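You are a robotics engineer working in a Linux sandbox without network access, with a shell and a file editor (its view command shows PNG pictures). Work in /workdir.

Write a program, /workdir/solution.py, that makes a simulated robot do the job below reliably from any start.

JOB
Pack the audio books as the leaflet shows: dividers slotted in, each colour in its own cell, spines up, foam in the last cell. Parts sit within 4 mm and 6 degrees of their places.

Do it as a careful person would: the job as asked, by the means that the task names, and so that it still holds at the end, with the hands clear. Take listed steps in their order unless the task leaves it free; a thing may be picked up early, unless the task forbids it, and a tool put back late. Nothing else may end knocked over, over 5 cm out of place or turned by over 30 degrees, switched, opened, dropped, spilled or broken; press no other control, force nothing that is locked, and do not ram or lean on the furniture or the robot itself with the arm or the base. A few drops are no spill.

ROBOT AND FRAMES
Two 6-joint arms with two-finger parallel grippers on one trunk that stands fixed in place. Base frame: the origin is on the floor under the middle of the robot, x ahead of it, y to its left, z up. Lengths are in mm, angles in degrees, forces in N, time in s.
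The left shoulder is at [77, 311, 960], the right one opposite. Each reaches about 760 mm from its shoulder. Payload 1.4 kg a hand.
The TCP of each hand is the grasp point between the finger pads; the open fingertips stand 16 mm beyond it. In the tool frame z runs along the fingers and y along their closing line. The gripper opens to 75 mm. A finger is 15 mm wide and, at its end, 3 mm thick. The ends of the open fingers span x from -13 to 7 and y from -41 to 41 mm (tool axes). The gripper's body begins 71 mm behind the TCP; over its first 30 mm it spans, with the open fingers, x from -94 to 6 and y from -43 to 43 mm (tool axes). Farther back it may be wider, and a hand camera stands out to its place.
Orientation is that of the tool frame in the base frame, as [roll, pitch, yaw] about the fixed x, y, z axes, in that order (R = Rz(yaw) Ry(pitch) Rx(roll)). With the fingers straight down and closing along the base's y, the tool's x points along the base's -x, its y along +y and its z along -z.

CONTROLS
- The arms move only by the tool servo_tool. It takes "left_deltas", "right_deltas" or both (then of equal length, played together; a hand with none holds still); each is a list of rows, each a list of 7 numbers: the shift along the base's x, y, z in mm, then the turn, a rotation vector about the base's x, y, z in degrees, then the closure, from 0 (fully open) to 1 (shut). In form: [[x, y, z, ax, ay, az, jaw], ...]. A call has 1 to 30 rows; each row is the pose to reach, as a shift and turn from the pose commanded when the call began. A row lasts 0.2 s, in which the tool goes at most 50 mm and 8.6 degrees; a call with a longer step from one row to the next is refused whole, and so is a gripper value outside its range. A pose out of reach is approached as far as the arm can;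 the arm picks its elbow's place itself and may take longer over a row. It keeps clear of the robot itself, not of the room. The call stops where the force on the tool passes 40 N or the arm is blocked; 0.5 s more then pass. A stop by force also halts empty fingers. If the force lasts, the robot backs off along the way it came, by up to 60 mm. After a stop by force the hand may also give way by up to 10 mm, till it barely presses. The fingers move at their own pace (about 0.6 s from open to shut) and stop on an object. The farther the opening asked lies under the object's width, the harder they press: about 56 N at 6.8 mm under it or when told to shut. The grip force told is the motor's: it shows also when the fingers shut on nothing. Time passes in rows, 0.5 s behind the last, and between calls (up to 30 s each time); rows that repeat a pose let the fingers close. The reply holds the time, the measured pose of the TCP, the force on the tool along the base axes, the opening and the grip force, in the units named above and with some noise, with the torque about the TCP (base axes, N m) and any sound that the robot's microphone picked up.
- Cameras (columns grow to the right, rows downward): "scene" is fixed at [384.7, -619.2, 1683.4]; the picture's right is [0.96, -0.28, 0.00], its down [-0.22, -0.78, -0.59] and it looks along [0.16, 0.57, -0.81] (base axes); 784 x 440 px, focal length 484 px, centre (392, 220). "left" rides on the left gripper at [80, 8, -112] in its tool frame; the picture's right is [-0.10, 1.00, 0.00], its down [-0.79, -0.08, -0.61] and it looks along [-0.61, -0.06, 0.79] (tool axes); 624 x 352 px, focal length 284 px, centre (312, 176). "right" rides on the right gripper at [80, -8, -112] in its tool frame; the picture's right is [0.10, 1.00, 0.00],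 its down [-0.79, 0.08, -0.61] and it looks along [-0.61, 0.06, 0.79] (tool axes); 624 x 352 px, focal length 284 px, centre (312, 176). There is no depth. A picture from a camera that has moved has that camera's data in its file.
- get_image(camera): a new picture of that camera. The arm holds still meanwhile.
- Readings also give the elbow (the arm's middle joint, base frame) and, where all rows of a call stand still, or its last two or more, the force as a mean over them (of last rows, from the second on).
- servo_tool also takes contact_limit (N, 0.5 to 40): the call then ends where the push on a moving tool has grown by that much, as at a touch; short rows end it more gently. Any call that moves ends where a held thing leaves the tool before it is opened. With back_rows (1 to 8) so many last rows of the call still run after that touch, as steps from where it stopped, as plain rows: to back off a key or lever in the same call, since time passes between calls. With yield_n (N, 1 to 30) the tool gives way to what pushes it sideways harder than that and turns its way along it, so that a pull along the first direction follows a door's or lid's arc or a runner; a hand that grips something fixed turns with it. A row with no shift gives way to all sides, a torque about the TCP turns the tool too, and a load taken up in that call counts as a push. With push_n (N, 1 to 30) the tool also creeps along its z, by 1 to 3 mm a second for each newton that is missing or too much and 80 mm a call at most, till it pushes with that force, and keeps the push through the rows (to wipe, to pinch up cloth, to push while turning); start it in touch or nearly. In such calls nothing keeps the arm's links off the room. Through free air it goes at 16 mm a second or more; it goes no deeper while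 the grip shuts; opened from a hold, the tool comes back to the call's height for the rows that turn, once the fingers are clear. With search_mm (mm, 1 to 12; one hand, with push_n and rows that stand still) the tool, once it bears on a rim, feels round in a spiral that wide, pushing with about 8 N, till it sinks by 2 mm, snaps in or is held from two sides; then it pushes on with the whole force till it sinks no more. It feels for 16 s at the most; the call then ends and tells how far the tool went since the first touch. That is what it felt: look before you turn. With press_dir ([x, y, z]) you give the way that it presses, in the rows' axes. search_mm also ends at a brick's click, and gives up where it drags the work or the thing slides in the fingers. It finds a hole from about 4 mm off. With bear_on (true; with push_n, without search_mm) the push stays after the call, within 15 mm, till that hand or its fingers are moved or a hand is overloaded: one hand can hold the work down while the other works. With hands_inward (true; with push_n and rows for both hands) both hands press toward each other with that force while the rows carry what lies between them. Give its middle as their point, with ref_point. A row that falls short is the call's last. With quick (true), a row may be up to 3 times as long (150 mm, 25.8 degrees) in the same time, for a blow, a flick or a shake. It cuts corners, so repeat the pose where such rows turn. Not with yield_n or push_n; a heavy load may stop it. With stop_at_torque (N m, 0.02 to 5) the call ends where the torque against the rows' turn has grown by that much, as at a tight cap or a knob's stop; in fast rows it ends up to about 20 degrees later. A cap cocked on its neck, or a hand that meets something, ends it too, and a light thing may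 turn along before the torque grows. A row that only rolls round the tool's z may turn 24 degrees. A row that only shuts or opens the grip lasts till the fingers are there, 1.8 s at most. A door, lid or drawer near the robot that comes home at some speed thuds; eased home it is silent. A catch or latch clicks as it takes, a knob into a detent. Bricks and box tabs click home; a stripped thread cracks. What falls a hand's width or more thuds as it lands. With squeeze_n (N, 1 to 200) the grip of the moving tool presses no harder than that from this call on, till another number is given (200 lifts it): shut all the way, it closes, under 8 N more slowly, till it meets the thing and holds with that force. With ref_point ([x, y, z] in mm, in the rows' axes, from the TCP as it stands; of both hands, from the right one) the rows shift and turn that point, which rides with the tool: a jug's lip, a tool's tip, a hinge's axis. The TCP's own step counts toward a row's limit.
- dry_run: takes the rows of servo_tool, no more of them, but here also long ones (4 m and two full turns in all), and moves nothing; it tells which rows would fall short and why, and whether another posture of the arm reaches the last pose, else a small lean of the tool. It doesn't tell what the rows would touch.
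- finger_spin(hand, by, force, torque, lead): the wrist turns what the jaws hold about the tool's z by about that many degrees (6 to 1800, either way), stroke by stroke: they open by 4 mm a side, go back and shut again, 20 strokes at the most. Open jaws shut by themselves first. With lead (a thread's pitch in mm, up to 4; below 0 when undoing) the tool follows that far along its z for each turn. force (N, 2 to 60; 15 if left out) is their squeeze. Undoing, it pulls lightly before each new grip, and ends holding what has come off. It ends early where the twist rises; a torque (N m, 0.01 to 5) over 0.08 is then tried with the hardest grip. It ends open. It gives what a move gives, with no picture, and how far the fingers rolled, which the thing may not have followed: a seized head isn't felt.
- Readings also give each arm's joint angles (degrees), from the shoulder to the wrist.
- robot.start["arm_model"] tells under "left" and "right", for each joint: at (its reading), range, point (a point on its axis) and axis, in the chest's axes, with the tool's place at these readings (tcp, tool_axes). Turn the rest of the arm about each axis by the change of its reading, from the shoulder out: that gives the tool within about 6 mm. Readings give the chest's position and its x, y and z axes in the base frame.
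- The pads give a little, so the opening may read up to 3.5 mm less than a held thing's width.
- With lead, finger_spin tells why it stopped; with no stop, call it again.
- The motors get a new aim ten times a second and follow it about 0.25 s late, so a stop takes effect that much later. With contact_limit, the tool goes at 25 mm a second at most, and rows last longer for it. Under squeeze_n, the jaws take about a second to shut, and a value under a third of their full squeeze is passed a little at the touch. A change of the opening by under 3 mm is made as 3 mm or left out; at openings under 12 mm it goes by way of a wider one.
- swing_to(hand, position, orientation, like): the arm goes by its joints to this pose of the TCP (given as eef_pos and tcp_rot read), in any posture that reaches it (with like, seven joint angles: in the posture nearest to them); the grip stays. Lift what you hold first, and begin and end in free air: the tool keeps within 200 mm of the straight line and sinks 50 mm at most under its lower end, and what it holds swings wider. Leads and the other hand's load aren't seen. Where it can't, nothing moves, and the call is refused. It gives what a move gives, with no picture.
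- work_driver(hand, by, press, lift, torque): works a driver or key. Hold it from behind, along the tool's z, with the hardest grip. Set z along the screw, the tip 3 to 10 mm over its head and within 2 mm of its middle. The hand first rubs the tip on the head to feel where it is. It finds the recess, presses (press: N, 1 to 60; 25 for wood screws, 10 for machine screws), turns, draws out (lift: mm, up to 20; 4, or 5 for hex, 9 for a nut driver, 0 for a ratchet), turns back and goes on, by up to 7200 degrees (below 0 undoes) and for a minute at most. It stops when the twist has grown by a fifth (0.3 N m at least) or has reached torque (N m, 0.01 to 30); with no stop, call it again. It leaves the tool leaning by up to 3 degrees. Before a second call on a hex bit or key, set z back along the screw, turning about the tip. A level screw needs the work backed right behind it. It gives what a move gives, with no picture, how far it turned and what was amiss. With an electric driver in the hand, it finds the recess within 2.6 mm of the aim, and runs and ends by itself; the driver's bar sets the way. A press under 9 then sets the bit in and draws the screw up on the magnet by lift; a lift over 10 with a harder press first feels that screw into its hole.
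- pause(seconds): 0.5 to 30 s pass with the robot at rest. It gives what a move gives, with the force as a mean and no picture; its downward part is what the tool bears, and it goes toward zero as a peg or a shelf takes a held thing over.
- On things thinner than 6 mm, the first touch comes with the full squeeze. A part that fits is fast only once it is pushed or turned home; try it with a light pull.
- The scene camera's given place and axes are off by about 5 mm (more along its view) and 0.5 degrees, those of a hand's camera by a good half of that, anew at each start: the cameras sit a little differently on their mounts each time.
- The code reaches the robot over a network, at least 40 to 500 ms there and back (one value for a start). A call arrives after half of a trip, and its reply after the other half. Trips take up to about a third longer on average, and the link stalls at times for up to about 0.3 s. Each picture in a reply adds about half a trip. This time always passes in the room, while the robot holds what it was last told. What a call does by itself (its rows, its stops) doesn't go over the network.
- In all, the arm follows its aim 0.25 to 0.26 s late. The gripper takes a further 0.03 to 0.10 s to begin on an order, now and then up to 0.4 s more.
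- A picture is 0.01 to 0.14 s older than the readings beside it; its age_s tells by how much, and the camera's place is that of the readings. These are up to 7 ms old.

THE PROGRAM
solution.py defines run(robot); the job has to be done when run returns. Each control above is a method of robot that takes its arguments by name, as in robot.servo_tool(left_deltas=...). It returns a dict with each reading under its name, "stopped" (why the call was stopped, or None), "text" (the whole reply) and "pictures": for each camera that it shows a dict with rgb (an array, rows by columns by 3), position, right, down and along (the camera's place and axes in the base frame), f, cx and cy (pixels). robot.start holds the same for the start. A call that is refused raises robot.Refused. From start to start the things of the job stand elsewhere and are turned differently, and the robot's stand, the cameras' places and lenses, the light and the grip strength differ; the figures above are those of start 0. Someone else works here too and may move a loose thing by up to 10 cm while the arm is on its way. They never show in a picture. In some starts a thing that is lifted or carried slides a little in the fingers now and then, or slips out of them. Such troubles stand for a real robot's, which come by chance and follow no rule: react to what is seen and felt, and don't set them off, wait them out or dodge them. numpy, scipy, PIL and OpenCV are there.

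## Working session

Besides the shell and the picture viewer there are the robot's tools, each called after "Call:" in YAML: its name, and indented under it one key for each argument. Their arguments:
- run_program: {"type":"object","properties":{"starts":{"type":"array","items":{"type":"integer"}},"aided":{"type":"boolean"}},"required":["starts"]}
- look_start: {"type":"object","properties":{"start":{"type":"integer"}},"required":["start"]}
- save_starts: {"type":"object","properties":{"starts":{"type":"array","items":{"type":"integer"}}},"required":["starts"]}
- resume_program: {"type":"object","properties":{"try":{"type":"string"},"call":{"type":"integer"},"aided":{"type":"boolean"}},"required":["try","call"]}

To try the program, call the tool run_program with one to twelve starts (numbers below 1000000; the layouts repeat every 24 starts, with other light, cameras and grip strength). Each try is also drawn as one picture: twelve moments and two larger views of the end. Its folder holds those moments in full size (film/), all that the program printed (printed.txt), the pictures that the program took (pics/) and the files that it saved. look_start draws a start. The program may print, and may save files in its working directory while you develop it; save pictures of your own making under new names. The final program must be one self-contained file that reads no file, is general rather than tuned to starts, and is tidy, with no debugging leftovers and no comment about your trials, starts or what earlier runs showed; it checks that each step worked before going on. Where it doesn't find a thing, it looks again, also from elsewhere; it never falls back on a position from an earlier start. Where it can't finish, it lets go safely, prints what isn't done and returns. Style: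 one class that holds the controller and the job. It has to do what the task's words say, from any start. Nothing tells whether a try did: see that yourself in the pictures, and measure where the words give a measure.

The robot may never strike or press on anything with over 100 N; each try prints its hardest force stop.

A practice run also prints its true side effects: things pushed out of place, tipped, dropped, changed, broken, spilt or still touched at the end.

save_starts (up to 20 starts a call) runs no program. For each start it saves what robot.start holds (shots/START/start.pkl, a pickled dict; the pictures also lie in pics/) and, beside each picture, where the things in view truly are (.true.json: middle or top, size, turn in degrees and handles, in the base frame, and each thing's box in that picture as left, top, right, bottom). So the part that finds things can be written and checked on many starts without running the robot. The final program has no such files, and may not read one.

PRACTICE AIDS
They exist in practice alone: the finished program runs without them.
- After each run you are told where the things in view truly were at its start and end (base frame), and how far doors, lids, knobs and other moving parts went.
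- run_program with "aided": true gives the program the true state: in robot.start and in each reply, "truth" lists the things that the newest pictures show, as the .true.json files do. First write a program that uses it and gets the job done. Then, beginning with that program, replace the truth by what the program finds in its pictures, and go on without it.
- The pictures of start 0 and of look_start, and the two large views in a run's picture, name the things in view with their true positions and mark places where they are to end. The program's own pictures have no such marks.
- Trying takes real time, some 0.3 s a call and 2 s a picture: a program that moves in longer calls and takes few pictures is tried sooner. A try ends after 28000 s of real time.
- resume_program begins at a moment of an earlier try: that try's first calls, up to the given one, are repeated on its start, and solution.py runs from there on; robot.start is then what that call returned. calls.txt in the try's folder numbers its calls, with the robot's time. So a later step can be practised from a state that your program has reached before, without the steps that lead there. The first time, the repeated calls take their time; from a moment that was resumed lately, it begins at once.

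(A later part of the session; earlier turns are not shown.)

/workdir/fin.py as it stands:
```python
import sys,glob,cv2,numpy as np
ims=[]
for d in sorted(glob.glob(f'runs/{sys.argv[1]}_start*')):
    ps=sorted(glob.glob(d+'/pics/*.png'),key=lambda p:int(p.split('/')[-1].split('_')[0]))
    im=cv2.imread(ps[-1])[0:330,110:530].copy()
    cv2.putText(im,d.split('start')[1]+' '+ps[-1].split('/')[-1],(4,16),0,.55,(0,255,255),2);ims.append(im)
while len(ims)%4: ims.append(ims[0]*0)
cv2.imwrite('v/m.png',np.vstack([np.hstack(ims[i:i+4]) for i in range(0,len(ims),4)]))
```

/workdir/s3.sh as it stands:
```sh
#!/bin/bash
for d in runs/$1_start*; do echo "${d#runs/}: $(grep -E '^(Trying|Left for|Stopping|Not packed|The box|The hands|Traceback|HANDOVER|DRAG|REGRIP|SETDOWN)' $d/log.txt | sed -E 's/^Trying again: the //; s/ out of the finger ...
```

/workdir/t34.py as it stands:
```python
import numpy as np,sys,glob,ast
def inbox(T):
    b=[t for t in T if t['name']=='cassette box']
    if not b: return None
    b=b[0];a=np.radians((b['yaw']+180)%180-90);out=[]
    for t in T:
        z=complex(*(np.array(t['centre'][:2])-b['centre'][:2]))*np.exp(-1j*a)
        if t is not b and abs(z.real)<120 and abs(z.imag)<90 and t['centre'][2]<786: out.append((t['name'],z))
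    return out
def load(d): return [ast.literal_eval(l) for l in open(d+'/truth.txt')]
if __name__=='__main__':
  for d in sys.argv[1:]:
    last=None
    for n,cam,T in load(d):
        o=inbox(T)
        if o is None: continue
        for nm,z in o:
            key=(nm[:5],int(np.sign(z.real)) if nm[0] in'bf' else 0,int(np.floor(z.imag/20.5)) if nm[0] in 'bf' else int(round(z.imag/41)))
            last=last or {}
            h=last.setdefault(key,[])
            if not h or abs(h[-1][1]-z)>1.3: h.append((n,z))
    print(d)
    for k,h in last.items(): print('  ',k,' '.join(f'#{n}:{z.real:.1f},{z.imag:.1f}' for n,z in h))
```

Call:
run_program:
  starts: [480,481,482,483,484,485,486,487,488,489,490,491]

```text
start 480: the program ran to its end; ended at 1015 s after 531 calls; force stops 0; side effects: none; picture: runs/045_start480/film.png
truly, at the start (base frame, mm): cassette box middle [622.0, 27.0, 768.0], turned -96.0 degrees; comb divider middle [445.0, 392.0, 770.0], turned 0.0 degrees; cross divider middle [445.0, 432.0, 770.0], turned 0.0 degrees; cross divider middle [445.0, -332.0, 770.0], turned 0.0 degrees; cross divider middle [445.0, -372.0, 770.0], turned 0.0 degrees; boxed cassette middle [379.0, -205.0, 781.0], turned -90.0 degrees; boxed cassette middle [511.0, 345.0, 781.0], turned -90.0 degrees; boxed cassette middle [511.0, -285.0, 781.0], turned -90.0 degrees; boxed cassette middle [511.0, 305.0, 781.0], turned -90.0 degrees; boxed cassette middle [379.0, -245.0, 781.0], turned -90.0 degrees; boxed cassette middle [379.0, 345.0, 781.0], turned -90.0 degrees; boxed cassette middle [379.0, -285.0, 781.0], turned -90.0 degrees; boxed cassette middle [511.0, 265.0, 781.0], turned -90.0 degrees; boxed cassette middle [379.0, 305.0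, 781.0], turned -90.0 degrees; boxed cassette middle [511.0, -205.0, 781.0], turned -90.0 degrees; boxed cassette middle [379.0, -165.0, 781.0], turned -90.0 degrees
truly, at the end (base frame, mm): cassette box middle [418.0, 0.0, 768.0], turned -90.0 degrees; comb divider middle [419.0, 0.0, 773.0], turned -90.0 degrees; cross divider middle [417.0, 0.0, 773.0], turned 0.0 degrees; cross divider middle [419.0, -42.0, 773.0], turned 0.0 degrees; boxed cassette middle [474.0, 71.0, 784.0], turned -90.0 degrees; boxed cassette middle [477.0, 53.0, 784.0], turned -89.0 degrees; boxed cassette middle [476.0, 31.0, 784.0], turned -90.0 degrees; boxed cassette middle [477.0, 10.0, 784.0], turned -90.0 degrees; boxed cassette middle [476.0, -11.0, 784.0], turned -89.0 degrees; boxed cassette middle [477.0, -31.0, 784.0], turned -90.0 degrees; boxed cassette middle [477.0, -51.0, 784.0], turned -90.0 degrees; boxed cassette middle [475.0, -70.0, 784.0], turned -90.0 degrees; boxed cassette middle [361.0, 51.0, 784.0], turned -90.0 degrees; boxed cassette middle [361.0, 71.0, 784.0], turned -90.0 degrees; boxed cassette middle [361.0, 10.0, 784.0], turned -90.0 degrees; boxed cassette middle [360.0, 30.0, 784.0], turned -89.0 degrees

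start 481: the program ran to its end; ended at 1307 s after 629 calls; force stops 0; side effects: none; picture: runs/045_start481/film.png
truly, at the start (base frame, mm): cassette box middle [697.0, -3.0, 768.0], turned 92.0 degrees; comb divider middle [495.0, 392.0, 770.0], turned 0.0 degrees; cross divider middle [495.0, 432.0, 770.0], turned 0.0 degrees; cross divider middle [495.0, -332.0, 770.0], turned 0.0 degrees; cross divider middle [495.0, -372.0, 770.0], turned 0.0 degrees; boxed cassette middle [429.0, -205.0, 781.0], turned -90.0 degrees; boxed cassette middle [561.0, 345.0, 781.0], turned -90.0 degrees; boxed cassette middle [561.0, -285.0, 781.0], turned -90.0 degrees; boxed cassette middle [561.0, 305.0, 781.0], turned -90.0 degrees; boxed cassette middle [429.0, -245.0, 781.0], turned -90.0 degrees; boxed cassette middle [429.0, 345.0, 781.0], turned -90.0 degrees; boxed cassette middle [429.0, -285.0, 781.0], turned -90.0 degrees; boxed cassette middle [561.0, 265.0, 781.0], turned -90.0 degrees; boxed cassette middle [429.0, 305.0, 781.0], turned -90.0 degrees; boxed cassette middle [561.0, -205.0, 781.0], turned -90.0 degrees; boxed cassette middle [429.0, -165.0, 781.0], turned -90.0 degrees
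truly, at the end (base frame, mm): cassette box middle [454.0, -2.0, 768.0], turned 88.0 degrees; comb divider middle [453.0, -2.0, 773.0], turned -92.0 degrees; cross divider middle [455.0, 39.0, 773.0], turned -1.0 degrees; cross divider middle [454.0, -2.0, 773.0], turned -2.0 degrees; cross divider middle [452.0, -43.0, 773.0], turned -1.0 degrees; boxed cassette middle [394.0, -71.0, 784.0], turned -91.0 degrees; boxed cassette middle [395.0, -54.0, 784.0], turned -91.0 degrees; boxed cassette middle [395.0, -31.0, 784.0], turned -91.0 degrees; boxed cassette middle [396.0, -10.0, 784.0], turned -92.0 degrees; boxed cassette middle [397.0, 11.0, 784.0], turned -91.0 degrees; boxed cassette middle [396.0, 31.0, 784.0], turned -91.0 degrees; boxed cassette middle [397.0, 51.0, 784.0], turned -91.0 degrees; boxed cassette middle [397.0, 70.0, 784.0], turned -92.0 degrees; boxed cassette middle [509.0, -54.0, 784.0], turned -91.0 degrees; boxed cassette middle [508.0, -74.0, 784.0], turned -91.0 degrees; boxed cassette middle [512.0, -14.0, 784.0], turned -92.0 degrees

start 482: the program ran to its end; ended at 1243 s after 601 calls; force stops 0; side effects: none; picture: runs/045_start482/film.png
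truly, at the start (base frame, mm): cassette box middle [597.0, 65.0, 768.0], turned -87.0 degrees; comb divider middle [495.0, 441.0, 770.0], turned 0.0 degrees; cross divider middle [495.0, 481.0, 770.0], turned 0.0 degrees; cross divider middle [495.0, -282.0, 770.0], turned 0.0 degrees; cross divider middle [495.0, -322.0, 770.0], turned 0.0 degrees; boxed cassette middle [429.0, -155.0, 781.0], turned -90.0 degrees; boxed cassette middle [561.0, 394.0, 781.0], turned -90.0 degrees; boxed cassette middle [561.0, -235.0, 781.0], turned -90.0 degrees; boxed cassette middle [561.0, 354.0, 781.0], turned -90.0 degrees; boxed cassette middle [429.0, -195.0, 781.0], turned -90.0 degrees; boxed cassette middle [429.0, 394.0, 781.0], turned -90.0 degrees; boxed cassette middle [429.0, -235.0, 781.0], turned -90.0 degrees; boxed cassette middle [561.0, 314.0, 781.0], turned -90.0 degrees; boxed cassette middle [429.0, 354.0, 781.0], turned -90.0 degrees; boxed cassette middle [561.0, -155.0, 781.0], turned -90.0 degrees; boxed cassette middle [429.0, -115.0, 781.0], turned -90.0 degrees
truly, at the end (base frame, mm): cassette box middle [454.0, 25.0, 768.0], turned -89.0 degrees; comb divider middle [455.0, 24.0, 773.0], turned -89.0 degrees; cross divider middle [455.0, 25.0, 773.0], turned 0.0 degrees; cross divider middle [455.0, -17.0, 773.0], turned 1.0 degrees; boxed cassette middle [511.0, 96.0, 784.0], turned -89.0 degrees; boxed cassette middle [511.0, 76.0, 784.0], turned -89.0 degrees; boxed cassette middle [513.0, 55.0, 784.0], turned -89.0 degrees; boxed cassette middle [513.0, 37.0, 784.0], turned -89.0 degrees; boxed cassette middle [513.0, 15.0, 784.0], turned -89.0 degrees; boxed cassette middle [514.0, -5.0, 784.0], turned -90.0 degrees; boxed cassette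 middle [513.0, -27.0, 784.0], turned -89.0 degrees; boxed cassette middle [514.0, -46.0, 784.0], turned -89.0 degrees; boxed cassette middle [396.0, 76.0, 784.0], turned -90.0 degrees; boxed cassette middle [396.0, 94.0, 784.0], turned -89.0 degrees; boxed cassette middle [397.0, 35.0, 784.0], turned -90.0 degrees; boxed cassette middle [399.0, 52.0, 784.0], turned -89.0 degrees

start 483: the program ran to its end; ended at 1087 s after 567 calls; force stops 0; side effects: none; picture: runs/045_start483/film.png
truly, at the start (base frame, mm): cassette box middle [623.0, 49.0, 768.0], turned -101.0 degrees; comb divider middle [495.0, 392.0, 770.0], turned 0.0 degrees; cross divider middle [495.0, 432.0, 770.0], turned 0.0 degrees; cross divider middle [495.0, -332.0, 770.0], turned 0.0 degrees; cross divider middle [495.0, -372.0, 770.0], turned 0.0 degrees; boxed cassette middle [429.0, -205.0, 781.0], turned -90.0 degrees; boxed cassette middle [561.0, 345.0, 781.0], turned -90.0 degrees; boxed cassette middle [561.0, -285.0, 781.0], turned -90.0 degrees; boxed cassette middle [561.0, 305.0, 781.0], turned -90.0 degrees; boxed cassette middle [429.0, -245.0, 781.0], turned -90.0 degrees; boxed cassette middle [429.0, 345.0, 781.0], turned -90.0 degrees; boxed cassette middle [429.0, -285.0, 781.0], turned -90.0 degrees; boxed cassette middle [561.0, 265.0, 781.0], turned -90.0 degrees; boxed cassette middle [429.0, 305.0, 781.0], turned -90.0 degrees; boxed cassette middle [561.0, -205.0, 781.0], turned -90.0 degrees; boxed cassette middle [429.0, -165.0, 781.0], turned -90.0 degrees
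truly, at the end (base frame, mm): cassette box middle [453.0, 3.0, 768.0], turned -89.0 degrees; comb divider middle [454.0, 3.0, 773.0], turned -89.0 degrees; cross divider middle [454.0, 2.0, 773.0], turned 1.0 degrees; cross divider middle [455.0, -39.0, 773.0], turned 1.0 degrees; boxed cassette middle [510.0, 75.0, 784.0], turned -89.0 degrees; boxed cassette middle [511.0, 55.0, 784.0], turned -89.0 degrees; boxed cassette middle [511.0, 35.0, 784.0], turned -89.0 degrees; boxed cassette middle [512.0, 15.0, 784.0], turned -89.0 degrees; boxed cassette middle [511.0, -7.0, 784.0], turned -89.0 degrees; boxed cassette middle [512.0, -27.0, 784.0], turned -89.0 degrees; boxed cassette middle [514.0, -48.0, 784.0], turned -89.0 degrees; boxed cassette middle [512.0, -66.0, 784.0], turned -89.0 degrees; boxed cassette middle [397.0, 52.0, 784.0], turned -89.0 degrees; boxed cassette middle [394.0, 72.0, 784.0], turned -89.0 degrees; boxed cassette middle [395.0, 11.0, 784.0], turned -89.0 degrees; boxed cassette middle [396.0, 31.0, 784.0], turned -89.0 degrees

start 484: the program ran to its end; ended at 1185 s after 564 calls; force stops 0; side effects: none; picture: runs/045_start484/film.png
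truly, at the start (base frame, mm): cassette box middle [619.0, 57.0, 768.0], turned -78.0 degrees; comb divider middle [445.0, 442.0, 770.0], turned 0.0 degrees; cross divider middle [445.0, 482.0, 770.0], turned 0.0 degrees; cross divider middle [445.0, -282.0, 770.0], turned 0.0 degrees; cross divider middle [445.0, -322.0, 770.0], turned 0.0 degrees; boxed cassette middle [379.0, -155.0, 781.0], turned -90.0 degrees; boxed cassette middle [511.0, 395.0, 781.0], turned -90.0 degrees; boxed cassette middle [511.0, -235.0, 781.0], turned -90.0 degrees; boxed cassette middle [511.0, 355.0, 781.0], turned -90.0 degrees; boxed cassette middle [379.0, -195.0, 781.0], turned -90.0 degrees; boxed cassette middle [379.0, 395.0, 781.0], turned -90.0 degrees; boxed cassette middle [379.0, -235.0, 781.0], turned -90.0 degrees; boxed cassette middle [511.0, 315.0, 781.0], turned -90.0 degrees; boxed cassette middle [379.0, 355.0, 781.0], turned -90.0 degrees; boxed cassette middle [511.0, -155.0, 781.0], turned -90.0 degrees; boxed cassette middle [379.0, -115.0, 781.0], turned -90.0 degrees
truly, at the end (base frame, mm): cassette box middle [394.0, 19.0, 768.0], turned -91.0 degrees; comb divider middle [394.0, 18.0, 773.0], turned -91.0 degrees; boxed cassette middle [452.0, 88.0, 784.0], turned -91.0 degrees; boxed cassette middle [454.0, 70.0, 784.0], turned -91.0 degrees; boxed cassette middle [453.0, 46.0, 784.0], turned -91.0 degrees; boxed cassette middle [453.0, 28.0, 784.0], turned -91.0 degrees; boxed cassette middle [451.0, 7.0, 784.0], turned -90.0 degrees; boxed cassette middle [453.0, -13.0, 784.0], turned -91.0 degrees; boxed cassette middle [452.0, -35.0, 784.0], turned -91.0 degrees; boxed cassette middle [452.0, -53.0, 784.0], turned -91.0 degrees; boxed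 cassette middle [337.0, 72.0, 784.0], turned -92.0 degrees; boxed cassette middle [337.0, 90.0, 784.0], turned -91.0 degrees; boxed cassette middle [336.0, 31.0, 784.0], turned -92.0 degrees; boxed cassette middle [336.0, 51.0, 784.0], turned -91.0 degrees; boxed cassette middle [336.0, -9.0, 784.0], turned -91.0 degrees; boxed cassette middle [336.0, 10.0, 784.0], turned -91.0 degrees

start 485: the program ran to its end; ended at 1149 s after 558 calls; force stops 0; side effects: none; picture: runs/045_start485/film.png
truly, at the start (base frame, mm): cassette box middle [635.0, 63.0, 768.0], turned -108.0 degrees; comb divider middle [495.0, 442.0, 770.0], turned 0.0 degrees; cross divider middle [495.0, 482.0, 770.0], turned 0.0 degrees; cross divider middle [495.0, -282.0, 770.0], turned 0.0 degrees; cross divider middle [495.0, -322.0, 770.0], turned 0.0 degrees; boxed cassette middle [429.0, -155.0, 781.0], turned -90.0 degrees; boxed cassette middle [561.0, 395.0, 781.0], turned -90.0 degrees; boxed cassette middle [561.0, -235.0, 781.0], turned -90.0 degrees; boxed cassette middle [561.0, 355.0, 781.0], turned -90.0 degrees; boxed cassette middle [429.0, -195.0, 781.0], turned -90.0 degrees; boxed cassette middle [429.0, 395.0, 781.0], turned -90.0 degrees; boxed cassette middle [429.0, -235.0, 781.0], turned -90.0 degrees; boxed cassette middle [561.0, 315.0, 781.0], turned -90.0 degrees; boxed cassette middle [429.0, 355.0, 781.0], turned -90.0 degrees; boxed cassette middle [561.0, -155.0, 781.0], turned -90.0 degrees; boxed cassette middle [429.0, -115.0, 781.0], turned -90.0 degrees
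truly, at the end (base frame, mm): cassette box middle [451.0, 23.0, 768.0], turned -89.0 degrees; comb divider middle [452.0, 23.0, 773.0], turned -89.0 degrees; cross divider middle [451.0, 22.0, 773.0], turned 1.0 degrees; cross divider middle [453.0, -19.0, 773.0], turned 1.0 degrees; boxed cassette middle [507.0, 92.0, 784.0], turned -89.0 degrees; boxed cassette middle [509.0, 75.0, 784.0], turned -89.0 degrees; boxed cassette middle [509.0, 53.0, 784.0], turned -90.0 degrees; boxed cassette middle [510.0, 34.0, 784.0], turned -90.0 degrees; boxed cassette middle [509.0, 12.0, 784.0], turned -89.0 degrees; boxed cassette middle [511.0, -7.0, 784.0], turned -90.0 degrees; boxed cassette middle [511.0, -29.0, 784.0], turned -89.0 degrees; boxed cassette middle [510.0, -48.0, 784.0], turned -89.0 degrees; boxed cassette middle [394.0, 74.0, 784.0], turned -90.0 degrees; boxed cassette middle [392.0, 92.0, 784.0], turned -89.0 degrees; boxed cassette middle [393.0, 32.0, 784.0], turned -90.0 degrees; boxed cassette middle [393.0, 53.0, 784.0], turned -90.0 degrees

start 486: the program ran to its end; ended at 1079 s after 533 calls; force stops 0; side effects: none; picture: runs/045_start486/film.png
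truly, at the start (base frame, mm): cassette box middle [598.0, 41.0, 768.0], turned -106.0 degrees; comb divider middle [395.0, 392.0, 770.0], turned 0.0 degrees; cross divider middle [395.0, 432.0, 770.0], turned 0.0 degrees; cross divider middle [395.0, -332.0, 770.0], turned 0.0 degrees; cross divider middle [395.0, -372.0, 770.0], turned 0.0 degrees; boxed cassette middle [329.0, -205.0, 781.0], turned -90.0 degrees; boxed cassette middle [461.0, 345.0, 781.0], turned -90.0 degrees; boxed cassette middle [461.0, -285.0, 781.0], turned -90.0 degrees; boxed cassette middle [461.0, 305.0, 781.0], turned -90.0 degrees; boxed cassette middle [329.0, -245.0, 781.0], turned -90.0 degrees; boxed cassette middle [329.0, 345.0, 781.0], turned -90.0 degrees; boxed cassette middle [329.0, -285.0, 781.0], turned -90.0 degrees; boxed cassette middle [461.0, 265.0, 781.0], turned -90.0 degrees; boxed cassette middle [329.0, 305.0, 781.0], turned -90.0 degrees; boxed cassette middle [461.0, -205.0, 781.0], turned -90.0 degrees; boxed cassette middle [329.0, -165.0, 781.0], turned -90.0 degrees
truly, at the end (base frame, mm): cassette box middle [416.0, 6.0, 768.0], turned -90.0 degrees; comb divider middle [418.0, 5.0, 773.0], turned -90.0 degrees; cross divider middle [417.0, 5.0, 773.0], turned 0.0 degrees; cross divider middle [417.0, -36.0, 773.0], turned 0.0 degrees; boxed cassette middle [473.0, 77.0, 784.0], turned -90.0 degrees; boxed cassette middle [475.0, 57.0, 784.0], turned -89.0 degrees; boxed cassette middle [475.0, 36.0, 784.0], turned -90.0 degrees; boxed cassette middle [475.0, 16.0, 784.0], turned -90.0 degrees; boxed cassette middle [476.0, -5.0, 784.0], turned -90.0 degrees; boxed cassette middle [476.0, -25.0, 784.0], turned -90.0 degrees; boxed cassette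 middle [475.0, -46.0, 784.0], turned -90.0 degrees; boxed cassette middle [474.0, -65.0, 784.0], turned -90.0 degrees; boxed cassette middle [361.0, 57.0, 784.0], turned -91.0 degrees; boxed cassette middle [358.0, 76.0, 784.0], turned -90.0 degrees; boxed cassette middle [359.0, 16.0, 784.0], turned -90.0 degrees; boxed cassette middle [359.0, 35.0, 784.0], turned -90.0 degrees

start 487: the program ran to its end; ended at 1187 s after 610 calls; force stops 0; side effects: none; picture: runs/045_start487/film.png
truly, at the start (base frame, mm): cassette box middle [646.0, 90.0, 768.0], turned -89.0 degrees; comb divider middle [495.0, 442.0, 770.0], turned 0.0 degrees; cross divider middle [495.0, 482.0, 770.0], turned 0.0 degrees; cross divider middle [495.0, -282.0, 770.0], turned 0.0 degrees; cross divider middle [495.0, -322.0, 770.0], turned 0.0 degrees; boxed cassette middle [429.0, -155.0, 781.0], turned -90.0 degrees; boxed cassette middle [561.0, 395.0, 781.0], turned -90.0 degrees; boxed cassette middle [561.0, -235.0, 781.0], turned -90.0 degrees; boxed cassette middle [561.0, 355.0, 781.0], turned -90.0 degrees; boxed cassette middle [429.0, -195.0, 781.0], turned -90.0 degrees; boxed cassette middle [429.0, 395.0, 781.0], turned -90.0 degrees; boxed cassette middle [429.0, -235.0, 781.0], turned -90.0 degrees; boxed cassette middle [561.0, 315.0, 781.0], turned -90.0 degrees; boxed cassette middle [429.0, 355.0, 781.0], turned -90.0 degrees; boxed cassette middle [561.0, -155.0, 781.0], turned -90.0 degrees; boxed cassette middle [429.0, -115.0, 781.0], turned -90.0 degrees
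truly, at the end (base frame, mm): cassette box middle [452.0, 20.0, 768.0], turned -90.0 degrees; comb divider middle [453.0, 20.0, 773.0], turned -90.0 degrees; cross divider middle [453.0, 19.0, 773.0], turned 0.0 degrees; cross divider middle [453.0, -21.0, 773.0], turned 0.0 degrees; boxed cassette middle [512.0, 91.0, 784.0], turned -90.0 degrees; boxed cassette middle [512.0, 71.0, 784.0], turned -90.0 degrees; boxed cassette middle [509.0, 50.0, 784.0], turned -90.0 degrees; boxed cassette middle [511.0, 30.0, 784.0], turned -90.0 degrees; boxed cassette middle [512.0, 9.0, 784.0], turned -90.0 degrees; boxed cassette middle [510.0, -11.0, 784.0], turned -90.0 degrees; boxed cassette middle [509.0, -33.0, 784.0], turned -89.0 degrees; boxed cassette middle [510.0, -51.0, 784.0], turned -90.0 degrees; boxed cassette middle [397.0, 71.0, 784.0], turned -90.0 degrees; boxed cassette middle [395.0, 90.0, 784.0], turned -90.0 degrees; boxed cassette middle [394.0, 29.0, 784.0], turned -90.0 degrees; boxed cassette middle [395.0, 50.0, 784.0], turned -91.0 degrees

start 488: the program ran to its end; ended at 1122 s after 550 calls; force stops 0; side effects: none; picture: runs/045_start488/film.png
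truly, at the start (base frame, mm): cassette box middle [589.0, 17.0, 768.0], turned -97.0 degrees; comb divider middle [395.0, 392.0, 770.0], turned 0.0 degrees; cross divider middle [395.0, 432.0, 770.0], turned 0.0 degrees; cross divider middle [395.0, -332.0, 770.0], turned 0.0 degrees; cross divider middle [395.0, -372.0, 770.0], turned 0.0 degrees; boxed cassette middle [329.0, -205.0, 781.0], turned -90.0 degrees; boxed cassette middle [461.0, 345.0, 781.0], turned -90.0 degrees; boxed cassette middle [461.0, -285.0, 781.0], turned -90.0 degrees; boxed cassette middle [461.0, 305.0, 781.0], turned -90.0 degrees; boxed cassette middle [329.0, -245.0, 781.0], turned -90.0 degrees; boxed cassette middle [329.0, 345.0, 781.0], turned -90.0 degrees; boxed cassette middle [329.0, -285.0, 781.0], turned -90.0 degrees; boxed cassette middle [461.0, 265.0, 781.0], turned -90.0 degrees; boxed cassette middle [329.0, 305.0, 781.0], turned -90.0 degrees; boxed cassette middle [461.0, -205.0, 781.0], turned -90.0 degrees; boxed cassette middle [329.0, -165.0, 781.0], turned -90.0 degrees
truly, at the end (base frame, mm): cassette box middle [404.0, 7.0, 768.0], turned -90.0 degrees; comb divider middle [405.0, 7.0, 773.0], turned -90.0 degrees; cross divider middle [404.0, 6.0, 773.0], turned 0.0 degrees; cross divider middle [404.0, -35.0, 773.0], turned 0.0 degrees; boxed cassette middle [462.0, 77.0, 784.0], turned -90.0 degrees; boxed cassette middle [463.0, 59.0, 784.0], turned -90.0 degrees; boxed cassette middle [462.0, 37.0, 784.0], turned -90.0 degrees; boxed cassette middle [463.0, 16.0, 784.0], turned -90.0 degrees; boxed cassette middle [463.0, -4.0, 784.0], turned -90.0 degrees; boxed cassette middle [463.0, -23.0, 784.0], turned -90.0 degrees; boxed cassette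 middle [463.0, -46.0, 784.0], turned -91.0 degrees; boxed cassette middle [462.0, -64.0, 784.0], turned -90.0 degrees; boxed cassette middle [345.0, 58.0, 784.0], turned -90.0 degrees; boxed cassette middle [346.0, 77.0, 784.0], turned -90.0 degrees; boxed cassette middle [345.0, 16.0, 784.0], turned -90.0 degrees; boxed cassette middle [346.0, 37.0, 784.0], turned -89.0 degrees

start 489: the program ran to its end; ended at 1099 s after 546 calls; force stops 0; side effects: none; picture: runs/045_start489/film.png
truly, at the start (base frame, mm): cassette box middle [647.0, 32.0, 768.0], turned 87.0 degrees; comb divider middle [495.0, 392.0, 770.0], turned 0.0 degrees; cross divider middle [495.0, 432.0, 770.0], turned 0.0 degrees; cross divider middle [495.0, -332.0, 770.0], turned 0.0 degrees; cross divider middle [495.0, -372.0, 770.0], turned 0.0 degrees; boxed cassette middle [429.0, -205.0, 781.0], turned -90.0 degrees; boxed cassette middle [561.0, 345.0, 781.0], turned -90.0 degrees; boxed cassette middle [561.0, -285.0, 781.0], turned -90.0 degrees; boxed cassette middle [561.0, 305.0, 781.0], turned -90.0 degrees; boxed cassette middle [429.0, -245.0, 781.0], turned -90.0 degrees; boxed cassette middle [429.0, 345.0, 781.0], turned -90.0 degrees; boxed cassette middle [429.0, -285.0, 781.0], turned -90.0 degrees; boxed cassette middle [561.0, 265.0, 781.0], turned -90.0 degrees; boxed cassette middle [429.0, 305.0, 781.0], turned -90.0 degrees; boxed cassette middle [561.0, -205.0, 781.0], turned -90.0 degrees; boxed cassette middle [429.0, -165.0, 781.0], turned -90.0 degrees
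truly, at the end (base frame, mm): cassette box middle [449.0, -2.0, 768.0], turned 90.0 degrees; comb divider middle [448.0, -3.0, 773.0], turned -90.0 degrees; cross divider middle [447.0, -2.0, 773.0], turned 0.0 degrees; cross divider middle [449.0, -43.0, 773.0], turned 0.0 degrees; boxed cassette middle [391.0, -73.0, 784.0], turned -90.0 degrees; boxed cassette middle [390.0, -53.0, 784.0], turned -90.0 degrees; boxed cassette middle [389.0, -32.0, 784.0], turned -90.0 degrees; boxed cassette middle [391.0, -12.0, 784.0], turned -90.0 degrees; boxed cassette middle [390.0, 8.0, 784.0], turned -90.0 degrees; boxed cassette middle [391.0, 28.0, 784.0], turned -90.0 degrees; boxed cassette middle [390.0, 50.0, 784.0], turned -90.0 degrees; boxed cassette middle [390.0, 68.0, 784.0], turned -90.0 degrees; boxed cassette middle [505.0, -52.0, 784.0], turned -90.0 degrees; boxed cassette middle [505.0, -73.0, 784.0], turned -90.0 degrees; boxed cassette middle [507.0, -12.0, 784.0], turned -90.0 degrees; boxed cassette middle [507.0, -29.0, 784.0], turned -90.0 degrees

start 490: the program ran to its end; ended at 1216 s after 613 calls; force stops 0; side effects: none; picture: runs/045_start490/film.png
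truly, at the start (base frame, mm): cassette box middle [636.0, 51.0, 768.0], turned -91.0 degrees; comb divider middle [495.0, 442.0, 770.0], turned 0.0 degrees; cross divider middle [495.0, 482.0, 770.0], turned 0.0 degrees; cross divider middle [495.0, -282.0, 770.0], turned 0.0 degrees; cross divider middle [495.0, -322.0, 770.0], turned 0.0 degrees; boxed cassette middle [429.0, -155.0, 781.0], turned -90.0 degrees; boxed cassette middle [561.0, 395.0, 781.0], turned -90.0 degrees; boxed cassette middle [561.0, -235.0, 781.0], turned -90.0 degrees; boxed cassette middle [561.0, 355.0, 781.0], turned -90.0 degrees; boxed cassette middle [429.0, -195.0, 781.0], turned -90.0 degrees; boxed cassette middle [429.0, 395.0, 781.0], turned -90.0 degrees; boxed cassette middle [429.0, -235.0, 781.0], turned -90.0 degrees; boxed cassette middle [561.0, 315.0, 781.0], turned -90.0 degrees; boxed cassette middle [429.0, 355.0, 781.0], turned -90.0 degrees; boxed cassette middle [561.0, -155.0, 781.0], turned -90.0 degrees; boxed cassette middle [429.0, -115.0, 781.0], turned -90.0 degrees
truly, at the end (base frame, mm): cassette box middle [455.0, 24.0, 768.0], turned -88.0 degrees; comb divider middle [456.0, 25.0, 773.0], turned -87.0 degrees; cross divider middle [455.0, 24.0, 773.0], turned 2.0 degrees; cross divider middle [456.0, -17.0, 773.0], turned 2.0 degrees; boxed cassette middle [509.0, 97.0, 784.0], turned -88.0 degrees; boxed cassette middle [512.0, 78.0, 784.0], turned -88.0 degrees; boxed cassette middle [512.0, 55.0, 784.0], turned -88.0 degrees; boxed cassette middle [513.0, 38.0, 784.0], turned -88.0 degrees; boxed cassette middle [514.0, 16.0, 784.0], turned -88.0 degrees; boxed cassette middle [514.0, -5.0, 784.0], turned -88.0 degrees; boxed cassette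 middle [516.0, -26.0, 784.0], turned -88.0 degrees; boxed cassette middle [515.0, -44.0, 784.0], turned -88.0 degrees; boxed cassette middle [396.0, 75.0, 784.0], turned -87.0 degrees; boxed cassette middle [396.0, 93.0, 784.0], turned -88.0 degrees; boxed cassette middle [396.0, 32.0, 784.0], turned -88.0 degrees; boxed cassette middle [398.0, 53.0, 784.0], turned -88.0 degrees

start 491: the program ran to its end; ended at 1037 s after 552 calls; force stops 0; side effects: none; picture: runs/045_start491/film.png
truly, at the start (base frame, mm): cassette box middle [597.0, 41.0, 768.0], turned -99.0 degrees; comb divider middle [395.0, 442.0, 770.0], turned 0.0 degrees; cross divider middle [395.0, 482.0, 770.0], turned 0.0 degrees; cross divider middle [395.0, -282.0, 770.0], turned 0.0 degrees; cross divider middle [395.0, -322.0, 770.0], turned 0.0 degrees; boxed cassette middle [329.0, -155.0, 781.0], turned -90.0 degrees; boxed cassette middle [461.0, 395.0, 781.0], turned -90.0 degrees; boxed cassette middle [461.0, -235.0, 781.0], turned -90.0 degrees; boxed cassette middle [461.0, 355.0, 781.0], turned -90.0 degrees; boxed cassette middle [329.0, -195.0, 781.0], turned -90.0 degrees; boxed cassette middle [329.0, 395.0, 781.0], turned -90.0 degrees; boxed cassette middle [329.0, -235.0, 781.0], turned -90.0 degrees; boxed cassette middle [461.0, 315.0, 781.0], turned -90.0 degrees; boxed cassette middle [329.0, 355.0, 781.0], turned -90.0 degrees; boxed cassette middle [461.0, -155.0, 781.0], turned -90.0 degrees; boxed cassette middle [329.0, -115.0, 781.0], turned -90.0 degrees
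truly, at the end (base frame, mm): cassette box middle [412.0, 23.0, 768.0], turned -88.0 degrees; comb divider middle [413.0, 23.0, 773.0], turned -88.0 degrees; cross divider middle [412.0, 23.0, 773.0], turned 1.0 degrees; cross divider middle [413.0, -18.0, 773.0], turned 1.0 degrees; boxed cassette middle [469.0, 95.0, 784.0], turned -88.0 degrees; boxed cassette middle [470.0, 76.0, 784.0], turned -88.0 degrees; boxed cassette middle [470.0, 54.0, 784.0], turned -88.0 degrees; boxed cassette middle [471.0, 35.0, 784.0], turned -89.0 degrees; boxed cassette middle [471.0, 13.0, 784.0], turned -89.0 degrees; boxed cassette middle [472.0, -6.0, 784.0], turned -88.0 degrees; boxed cassette middle [472.0, -28.0, 784.0], turned -88.0 degrees; boxed cassette middle [472.0, -46.0, 784.0], turned -88.0 degrees; boxed cassette middle [355.0, 72.0, 784.0], turned -89.0 degrees; boxed cassette middle [353.0, 92.0, 784.0], turned -89.0 degrees; boxed cassette middle [356.0, 33.0, 784.0], turned -89.0 degrees; boxed cassette middle [354.0, 50.0, 784.0], turned -90.0 degrees
```

```bash
cd /workdir && ./s3.sh 045; python3 fin.py 045; cp -r src src_v8; df -h . | tail -1
```

```text
045_start480: OK;
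045_start481: white slipped;purple slipped;HANDOVER purple;SETDOWN purple;SETDOWN foam;OK;
045_start482: cross divider isn't where it was;cross divider slipped;yellow has slid between the fingers;SETDOWN yellow;OK;
045_start483: OK;
045_start484: box isn't where it was;blue slipped;OK;
045_start485: foam doesn't go down;OK;
045_start486: purple slipped;OK;
045_start487: green slipped;green caught on the rim;SETDOWN foam;far end of the foam doesn't go in;OK;
045_start488: yellow slipped;orange slipped;OK;
045_start489: far end of the cross divider doesn't go in;OK;
045_start490: far end of the cross divider doesn't go in;SETDOWN foam;OK;
045_start491: OK;
/dev/vda        252G   32G   50G  40% /
```

View /workdir/v/m.png

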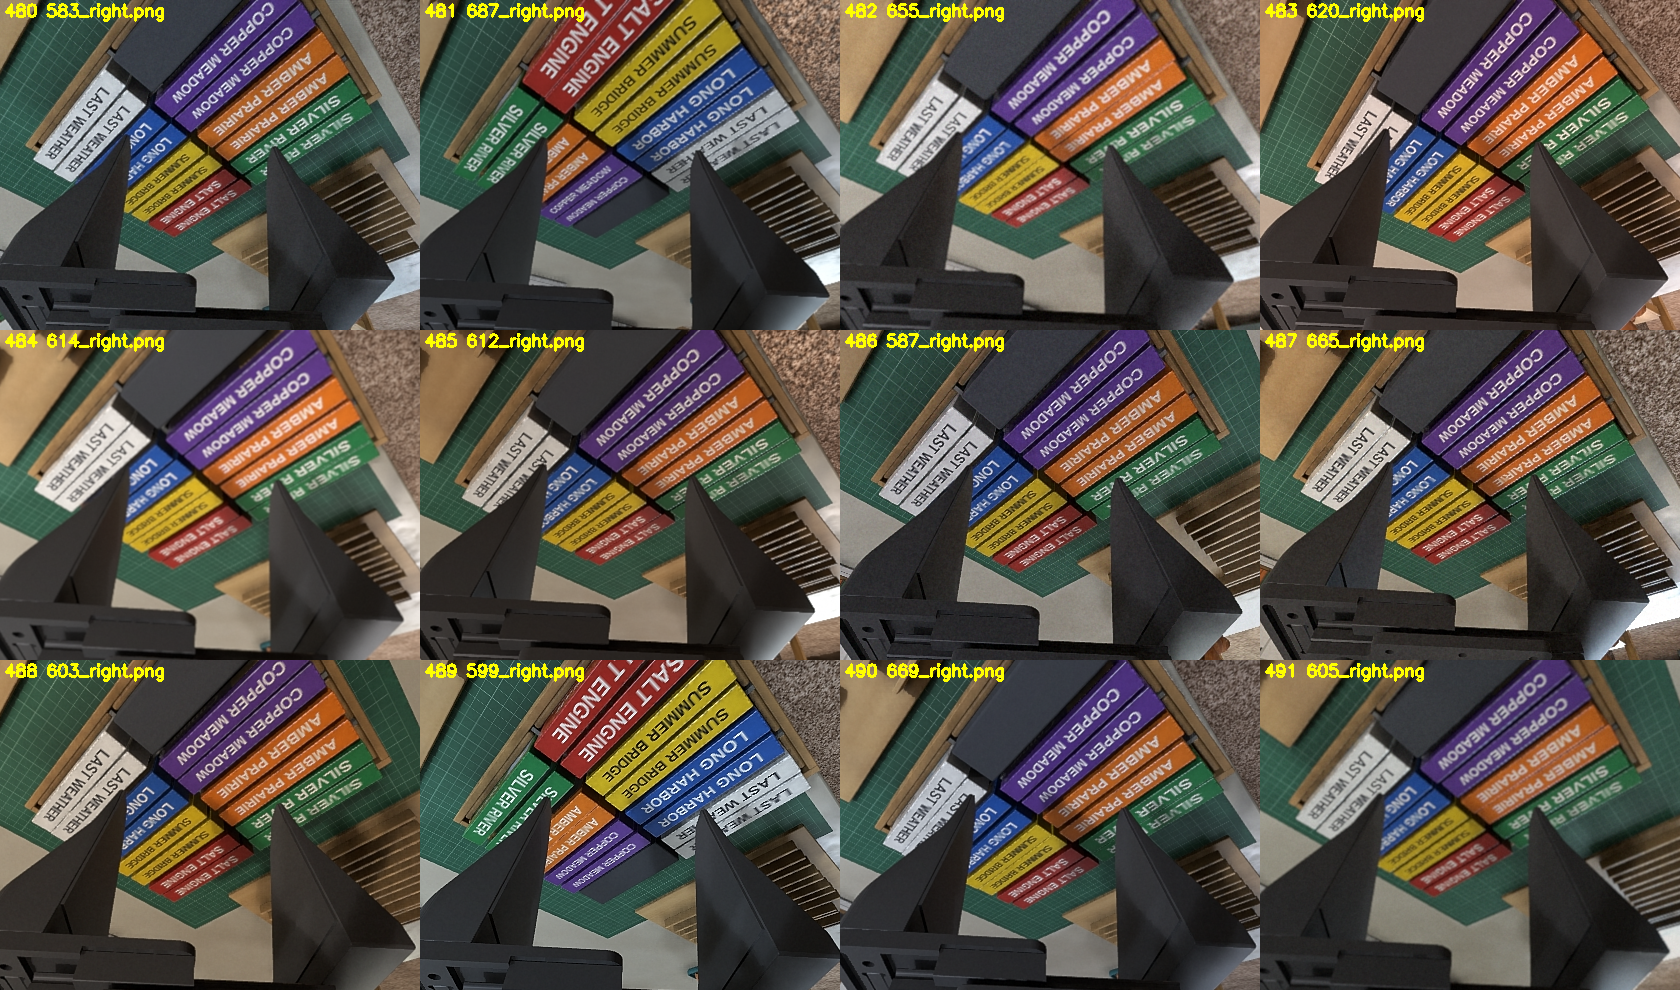

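```bash
cd /workdir && cat t37.py; ls runs/045_start484 | grep -v -E '^(fit|view)'; python3 t37.py runs/044_start* | tail -20
```

```text
import numpy as np,sys
from t34 import inbox,load
R=[]
for d in sys.argv[1:]:
    last={}
    for n,c,T in load(d):
        for nm,z in inbox(T) or []:
            if nm[:5] in('boxed','foam '): last[(nm[:4],int(np.sign(z.real)),int(np.floor(z.imag/20.5)) if nm[0]=='b' else 0)]=z
    for k,z in last.items():
        cy=np.round((z.imag-20.5)/41)*41+20.5
        R.append((int(d[-3:]),k[0]=='foam',abs(z.real)-57.9,abs(z.imag-cy),z.real,z.imag))
R=np.array(R);np.set_printoptions(precision=1,suppress=True)
C=R[R[:,1]==0];print(len(C),'x',np.percentile(C[:,2],[0,2,10,50,90,98,100]),'y',np.percentile(C[:,3],[0,2,10,50,90,98,100]))
for nom in (8.5,9,9.5): print(nom,np.sort(np.hypot(C[:,2],C[:,3]-nom))[-8:])
print(C[np.argsort(-np.hypot(C[:,2],C[:,3]-9.25))[:6]]);print(R[R[:,1]==1])
calls.txt
film
film.png
log.txt
pics
printed.txt
search01.pkl
solution.py
132 x [-2.8 -2.  -1.4  0.3  1.9  2.1  2.2] y [ 6.5  6.5  8.5  9.5 11.4 11.5 11.6]
8.5 [3.1 3.2 3.2 3.2 3.3 3.6 3.7 3.7]
9 [2.8 2.8 2.8 2.9 2.9 3.1 3.3 3.3]
9.5 [2.8 2.8 2.9 2.9 3.  3.1 3.2 3.2]
[[465.    0.    2.1  11.5 -60.   -9. ]
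 [463.    0.   -2.   11.5 -55.9   9. ]
 [460.    0.   -1.4   6.6  56.5  27.1]
 [465.    0.    1.1   6.5 -59.   68. ]
 [465.    0.   -1.9  11.5  56.  -50. ]
 [475.    0.    0.9   6.5 -58.8  14. ]]
[]
```

View /workdir/runs/045_start484/film.png

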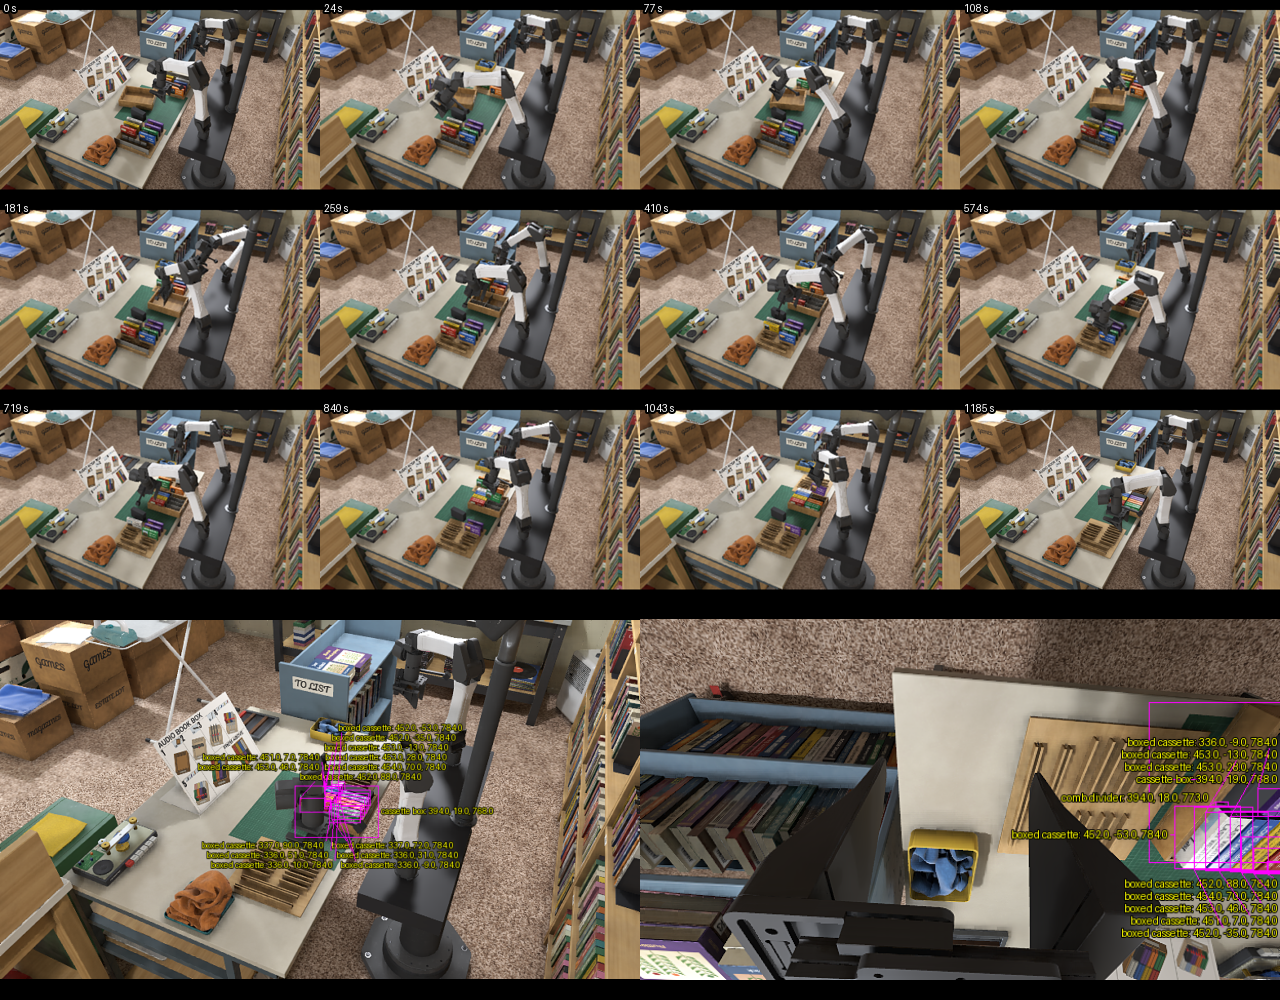

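```bash
cd /workdir && ls shots | head -40 | tr '\n' ' '; ls runs/045_start484/film runs/045_start484/pics | head -30; grep -n "BACK_ROW\|FRONT_ROW" src/*.py; sed -n 1,60p src/a_head.py
```

```text
0 1 10 11 12 13 14 15 16 17 18 19 2 20 21 22 23 3 4 5 6 7 8 9 runs/045_start484/film:
00_0s.png
01_24s.png
02_77s.png
03_108s.png
04_181s.png
05_259s.png
06_410s.png
07_574s.png
08_719s.png
09_840s.png
10_1043s.png
11_1185s.png

runs/045_start484/pics:
000_left.json
000_left.png
000_right.json
000_right.png
000_scene.json
000_scene.png
001_scene.json
001_scene.png
003_scene.json
003_scene.png
005_scene.json
005_scene.png
007_scene.json
007_scene.png
009_scene.json
src/a_head.py:29:BACK_ROW = ("red", "yellow", "blue", "white")
src/a_head.py:30:FRONT_ROW = ("green", "orange", "purple", "foam")
src/h_job.py:10:        for row, x in ((BACK_ROW, 58), (FRONT_ROW, -58)):
"""Packs the audio book box as its leaflet shows.

The box is slid between the two racks, where both hands reach it. The comb and
the cross dividers are slotted in, the cassettes go into their cells by colour
and the foam block goes in last.

All things are modelled as sets of cuboids, whose edges are fitted to the
pictures. One Kalman filter holds the poses of the things together with the
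errors of the arms and cameras. Lengths are in mm, angles in degrees.
"""
import itertools

import cv2
import numpy as np
from scipy.optimize import linear_sum_assignment
from scipy.spatial import ConvexHull
from scipy.spatial.transform import Rotation

TABLE = 740.0
BOX_HALF = (124.2, 90.3)
RIM, FLOOR, WALL, LINER, GROOVE, PITCH = 57.0, 9.0, 5.8, 4.2, 5.0, 41.0
RACK_HALF = (135.0, 125.0)
BOARD = 6.0
PLINTH = (165.0, 858.0)  # the front and the top of the robot's body, with a margin
SIZES = {"cassette": (109.0, 17.0, 70.0), "foam": (108.0, 34.0, 68.0),
         "comb": (167.0, 3.0, 48.0), "cross": (235.0, 3.0, 48.0)}

# The leaflet's rows, from left to right as seen from the label.
BACK_ROW = ("red", "yellow", "blue", "white")
FRONT_ROW = ("green", "orange", "purple", "foam")
SHADES = {"red": (170, 35, 35), "yellow": (205, 170, 30), "blue": (35, 75, 170),
          "white": (200, 200, 195), "green": (30, 120, 60), "orange": (215, 105, 30),
          "purple": (95, 45, 145)}
# Shade, brightness against the picture's light parts, and the leeway of both, where not as for a coloured cassette.
LOOKS = {"box": ((170, 125, 75), -0.6, 0.2, 0.8), "foam": ((50, 52, 57), -1.3, 0.16, 0.5),
         "comb": ((110, 109, 108), -0.6, 0.15, 0.9), "cross": ((110, 109, 108), -0.6, 0.15, 0.9),
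         "white": (SHADES["white"], 0.1, 0.16, 0.5)}

DIVIDERS = ("comb", "cross")

# Where along a part the fingers take it, and the hand's tilt. More tilt reaches farther.
SPOTS = {"comb": ((-62, 8), (-62, 15), (-62, 25), (-62, 32)),
         "cross": ((-68, 8), (-68, 15), (-72, 22), (-78, 30), (-80, 38))}
SPOTS["cassette"] = SPOTS["foam"] = ((0, 5), (-5, 12), (-12, 18), (-20, 24), (-28, 29), (-34, 33),
                                     (-38, 38), (-40, 42))

OPENING = 75.0
MATCH = 0.38  # the share of a thing's edges that a picture has to show
BITE = 18.0  # how far the fingertips reach down a part
ELBOW = 28.0  # the least angle of the elbow; a stretched arm takes its own friction for a push on the hand
CRUISE = TABLE + 98  # the lowest point of a hand on the way
SLIDE = 18.0  # a load is carried this much higher, as it may slide down between the fingers
OVERRUN = 55.0  # how far a travelling hand goes on after its load has dropped
PRESS = 18.0  # how far a hand is aimed below a thing that it drags; the soft arm makes some newtons of that
CUBE = np.array(list(itertools.product((-1.0, 1.0), repeat=3)))
STANDING = np.array([1, 1, 0.02, 0.005, 0.005, 0.3])  # how a thing on the table can shift


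class Record:
    """A bundle of named values."""
```

```bash
cd /workdir && python3 - <<'EOF'
import cv2,glob,numpy as np,re
best={}
for d in sorted(glob.glob('runs/04[0-5]_start*')):
    n=int(d.split('start')[1]); f=glob.glob(d+'/film/00_*.png')
    if f: best[n%24]=(n,f[0])
print(sorted(best))
im=cv2.imread(best[4][1]);print(im.shape)
tiles=[]
for k in range(24):
    a=cv2.imread(f'shots/{k}/pics/000_scene.png') if glob.glob(f'shots/{k}/pics/000_scene.png') else None
    if a is None: print(k,glob.glob(f'shots/{k}/pics/*'));continue
    tiles.append(a)
print(len(tiles),tiles[0].shape)
cv2.imwrite('v/m.png',np.hstack([tiles[0],cv2.resize(im,(tiles[0].shape[1],tiles[0].shape[0]))]))
EOF
```

```text
[0, 1, 2, 3, 4, 5, 6, 7, 8, 9, 10, 11, 12, 13, 14, 15, 16, 17, 18, 19, 20, 21, 22, 23]
(400, 640, 3)
24 (440, 784, 3)
```

View /workdir/v/m.png

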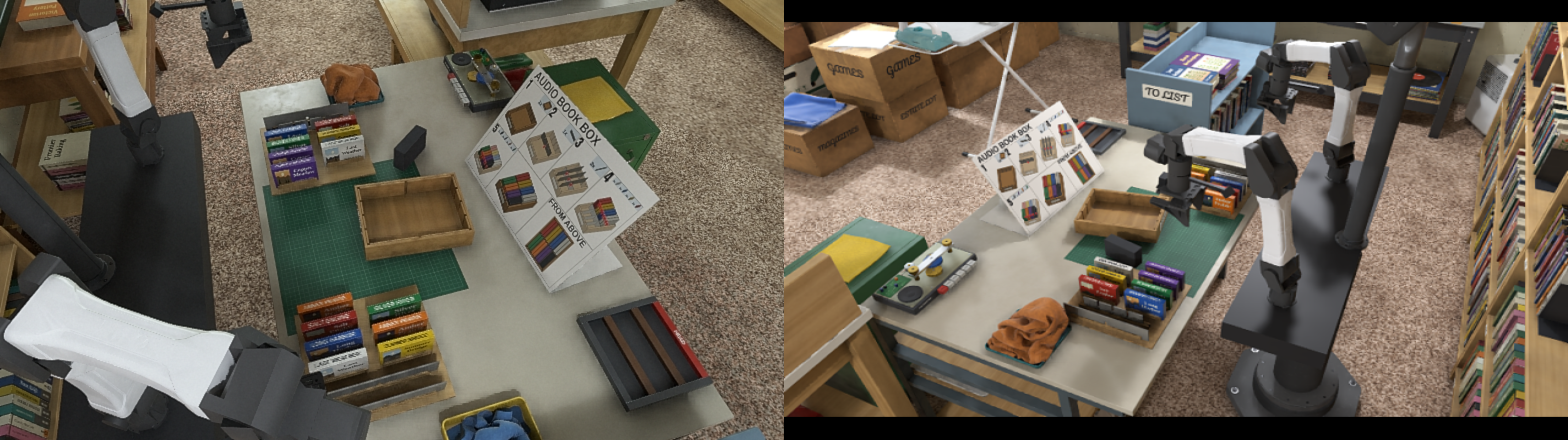

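```bash
cd /workdir && python3 - <<'EOF'
import cv2,glob,numpy as np
ref=cv2.imread('shots/0/pics/000_scene.png');t=ref[195:280,515:600]
tiles=[]
for k in range(24):
    a=cv2.imread(f'shots/{k}/pics/000_scene.png');best=(-1,)
    for s in (0.85,0.92,1,1.08,1.16):
      for r in (-12,-6,0,6,12):
        M=cv2.getRotationMatrix2D((557,237),r,s);tt=cv2.warpAffine(ref,M,(784,440))[200:275,520:595]
        m=cv2.matchTemplate(a,tt,cv2.TM_CCOEFF_NORMED);_,v,_,p=cv2.minMaxLoc(m)
        if v>best[0]: best=(v,p)
    x,y=best[1];c=a[max(y-5,0):y+80,max(x-5,0):x+80];c=cv2.resize(c,(255,255),interpolation=cv2.INTER_CUBIC)
    cv2.putText(c,str(k),(4,20),0,0.7,(0,0,255),2);tiles.append(c)
cv2.imwrite('v/m.png',np.vstack([np.hstack(tiles[i:i+6]) for i in range(0,24,6)]))
EOF
```

```text
(no output)
```

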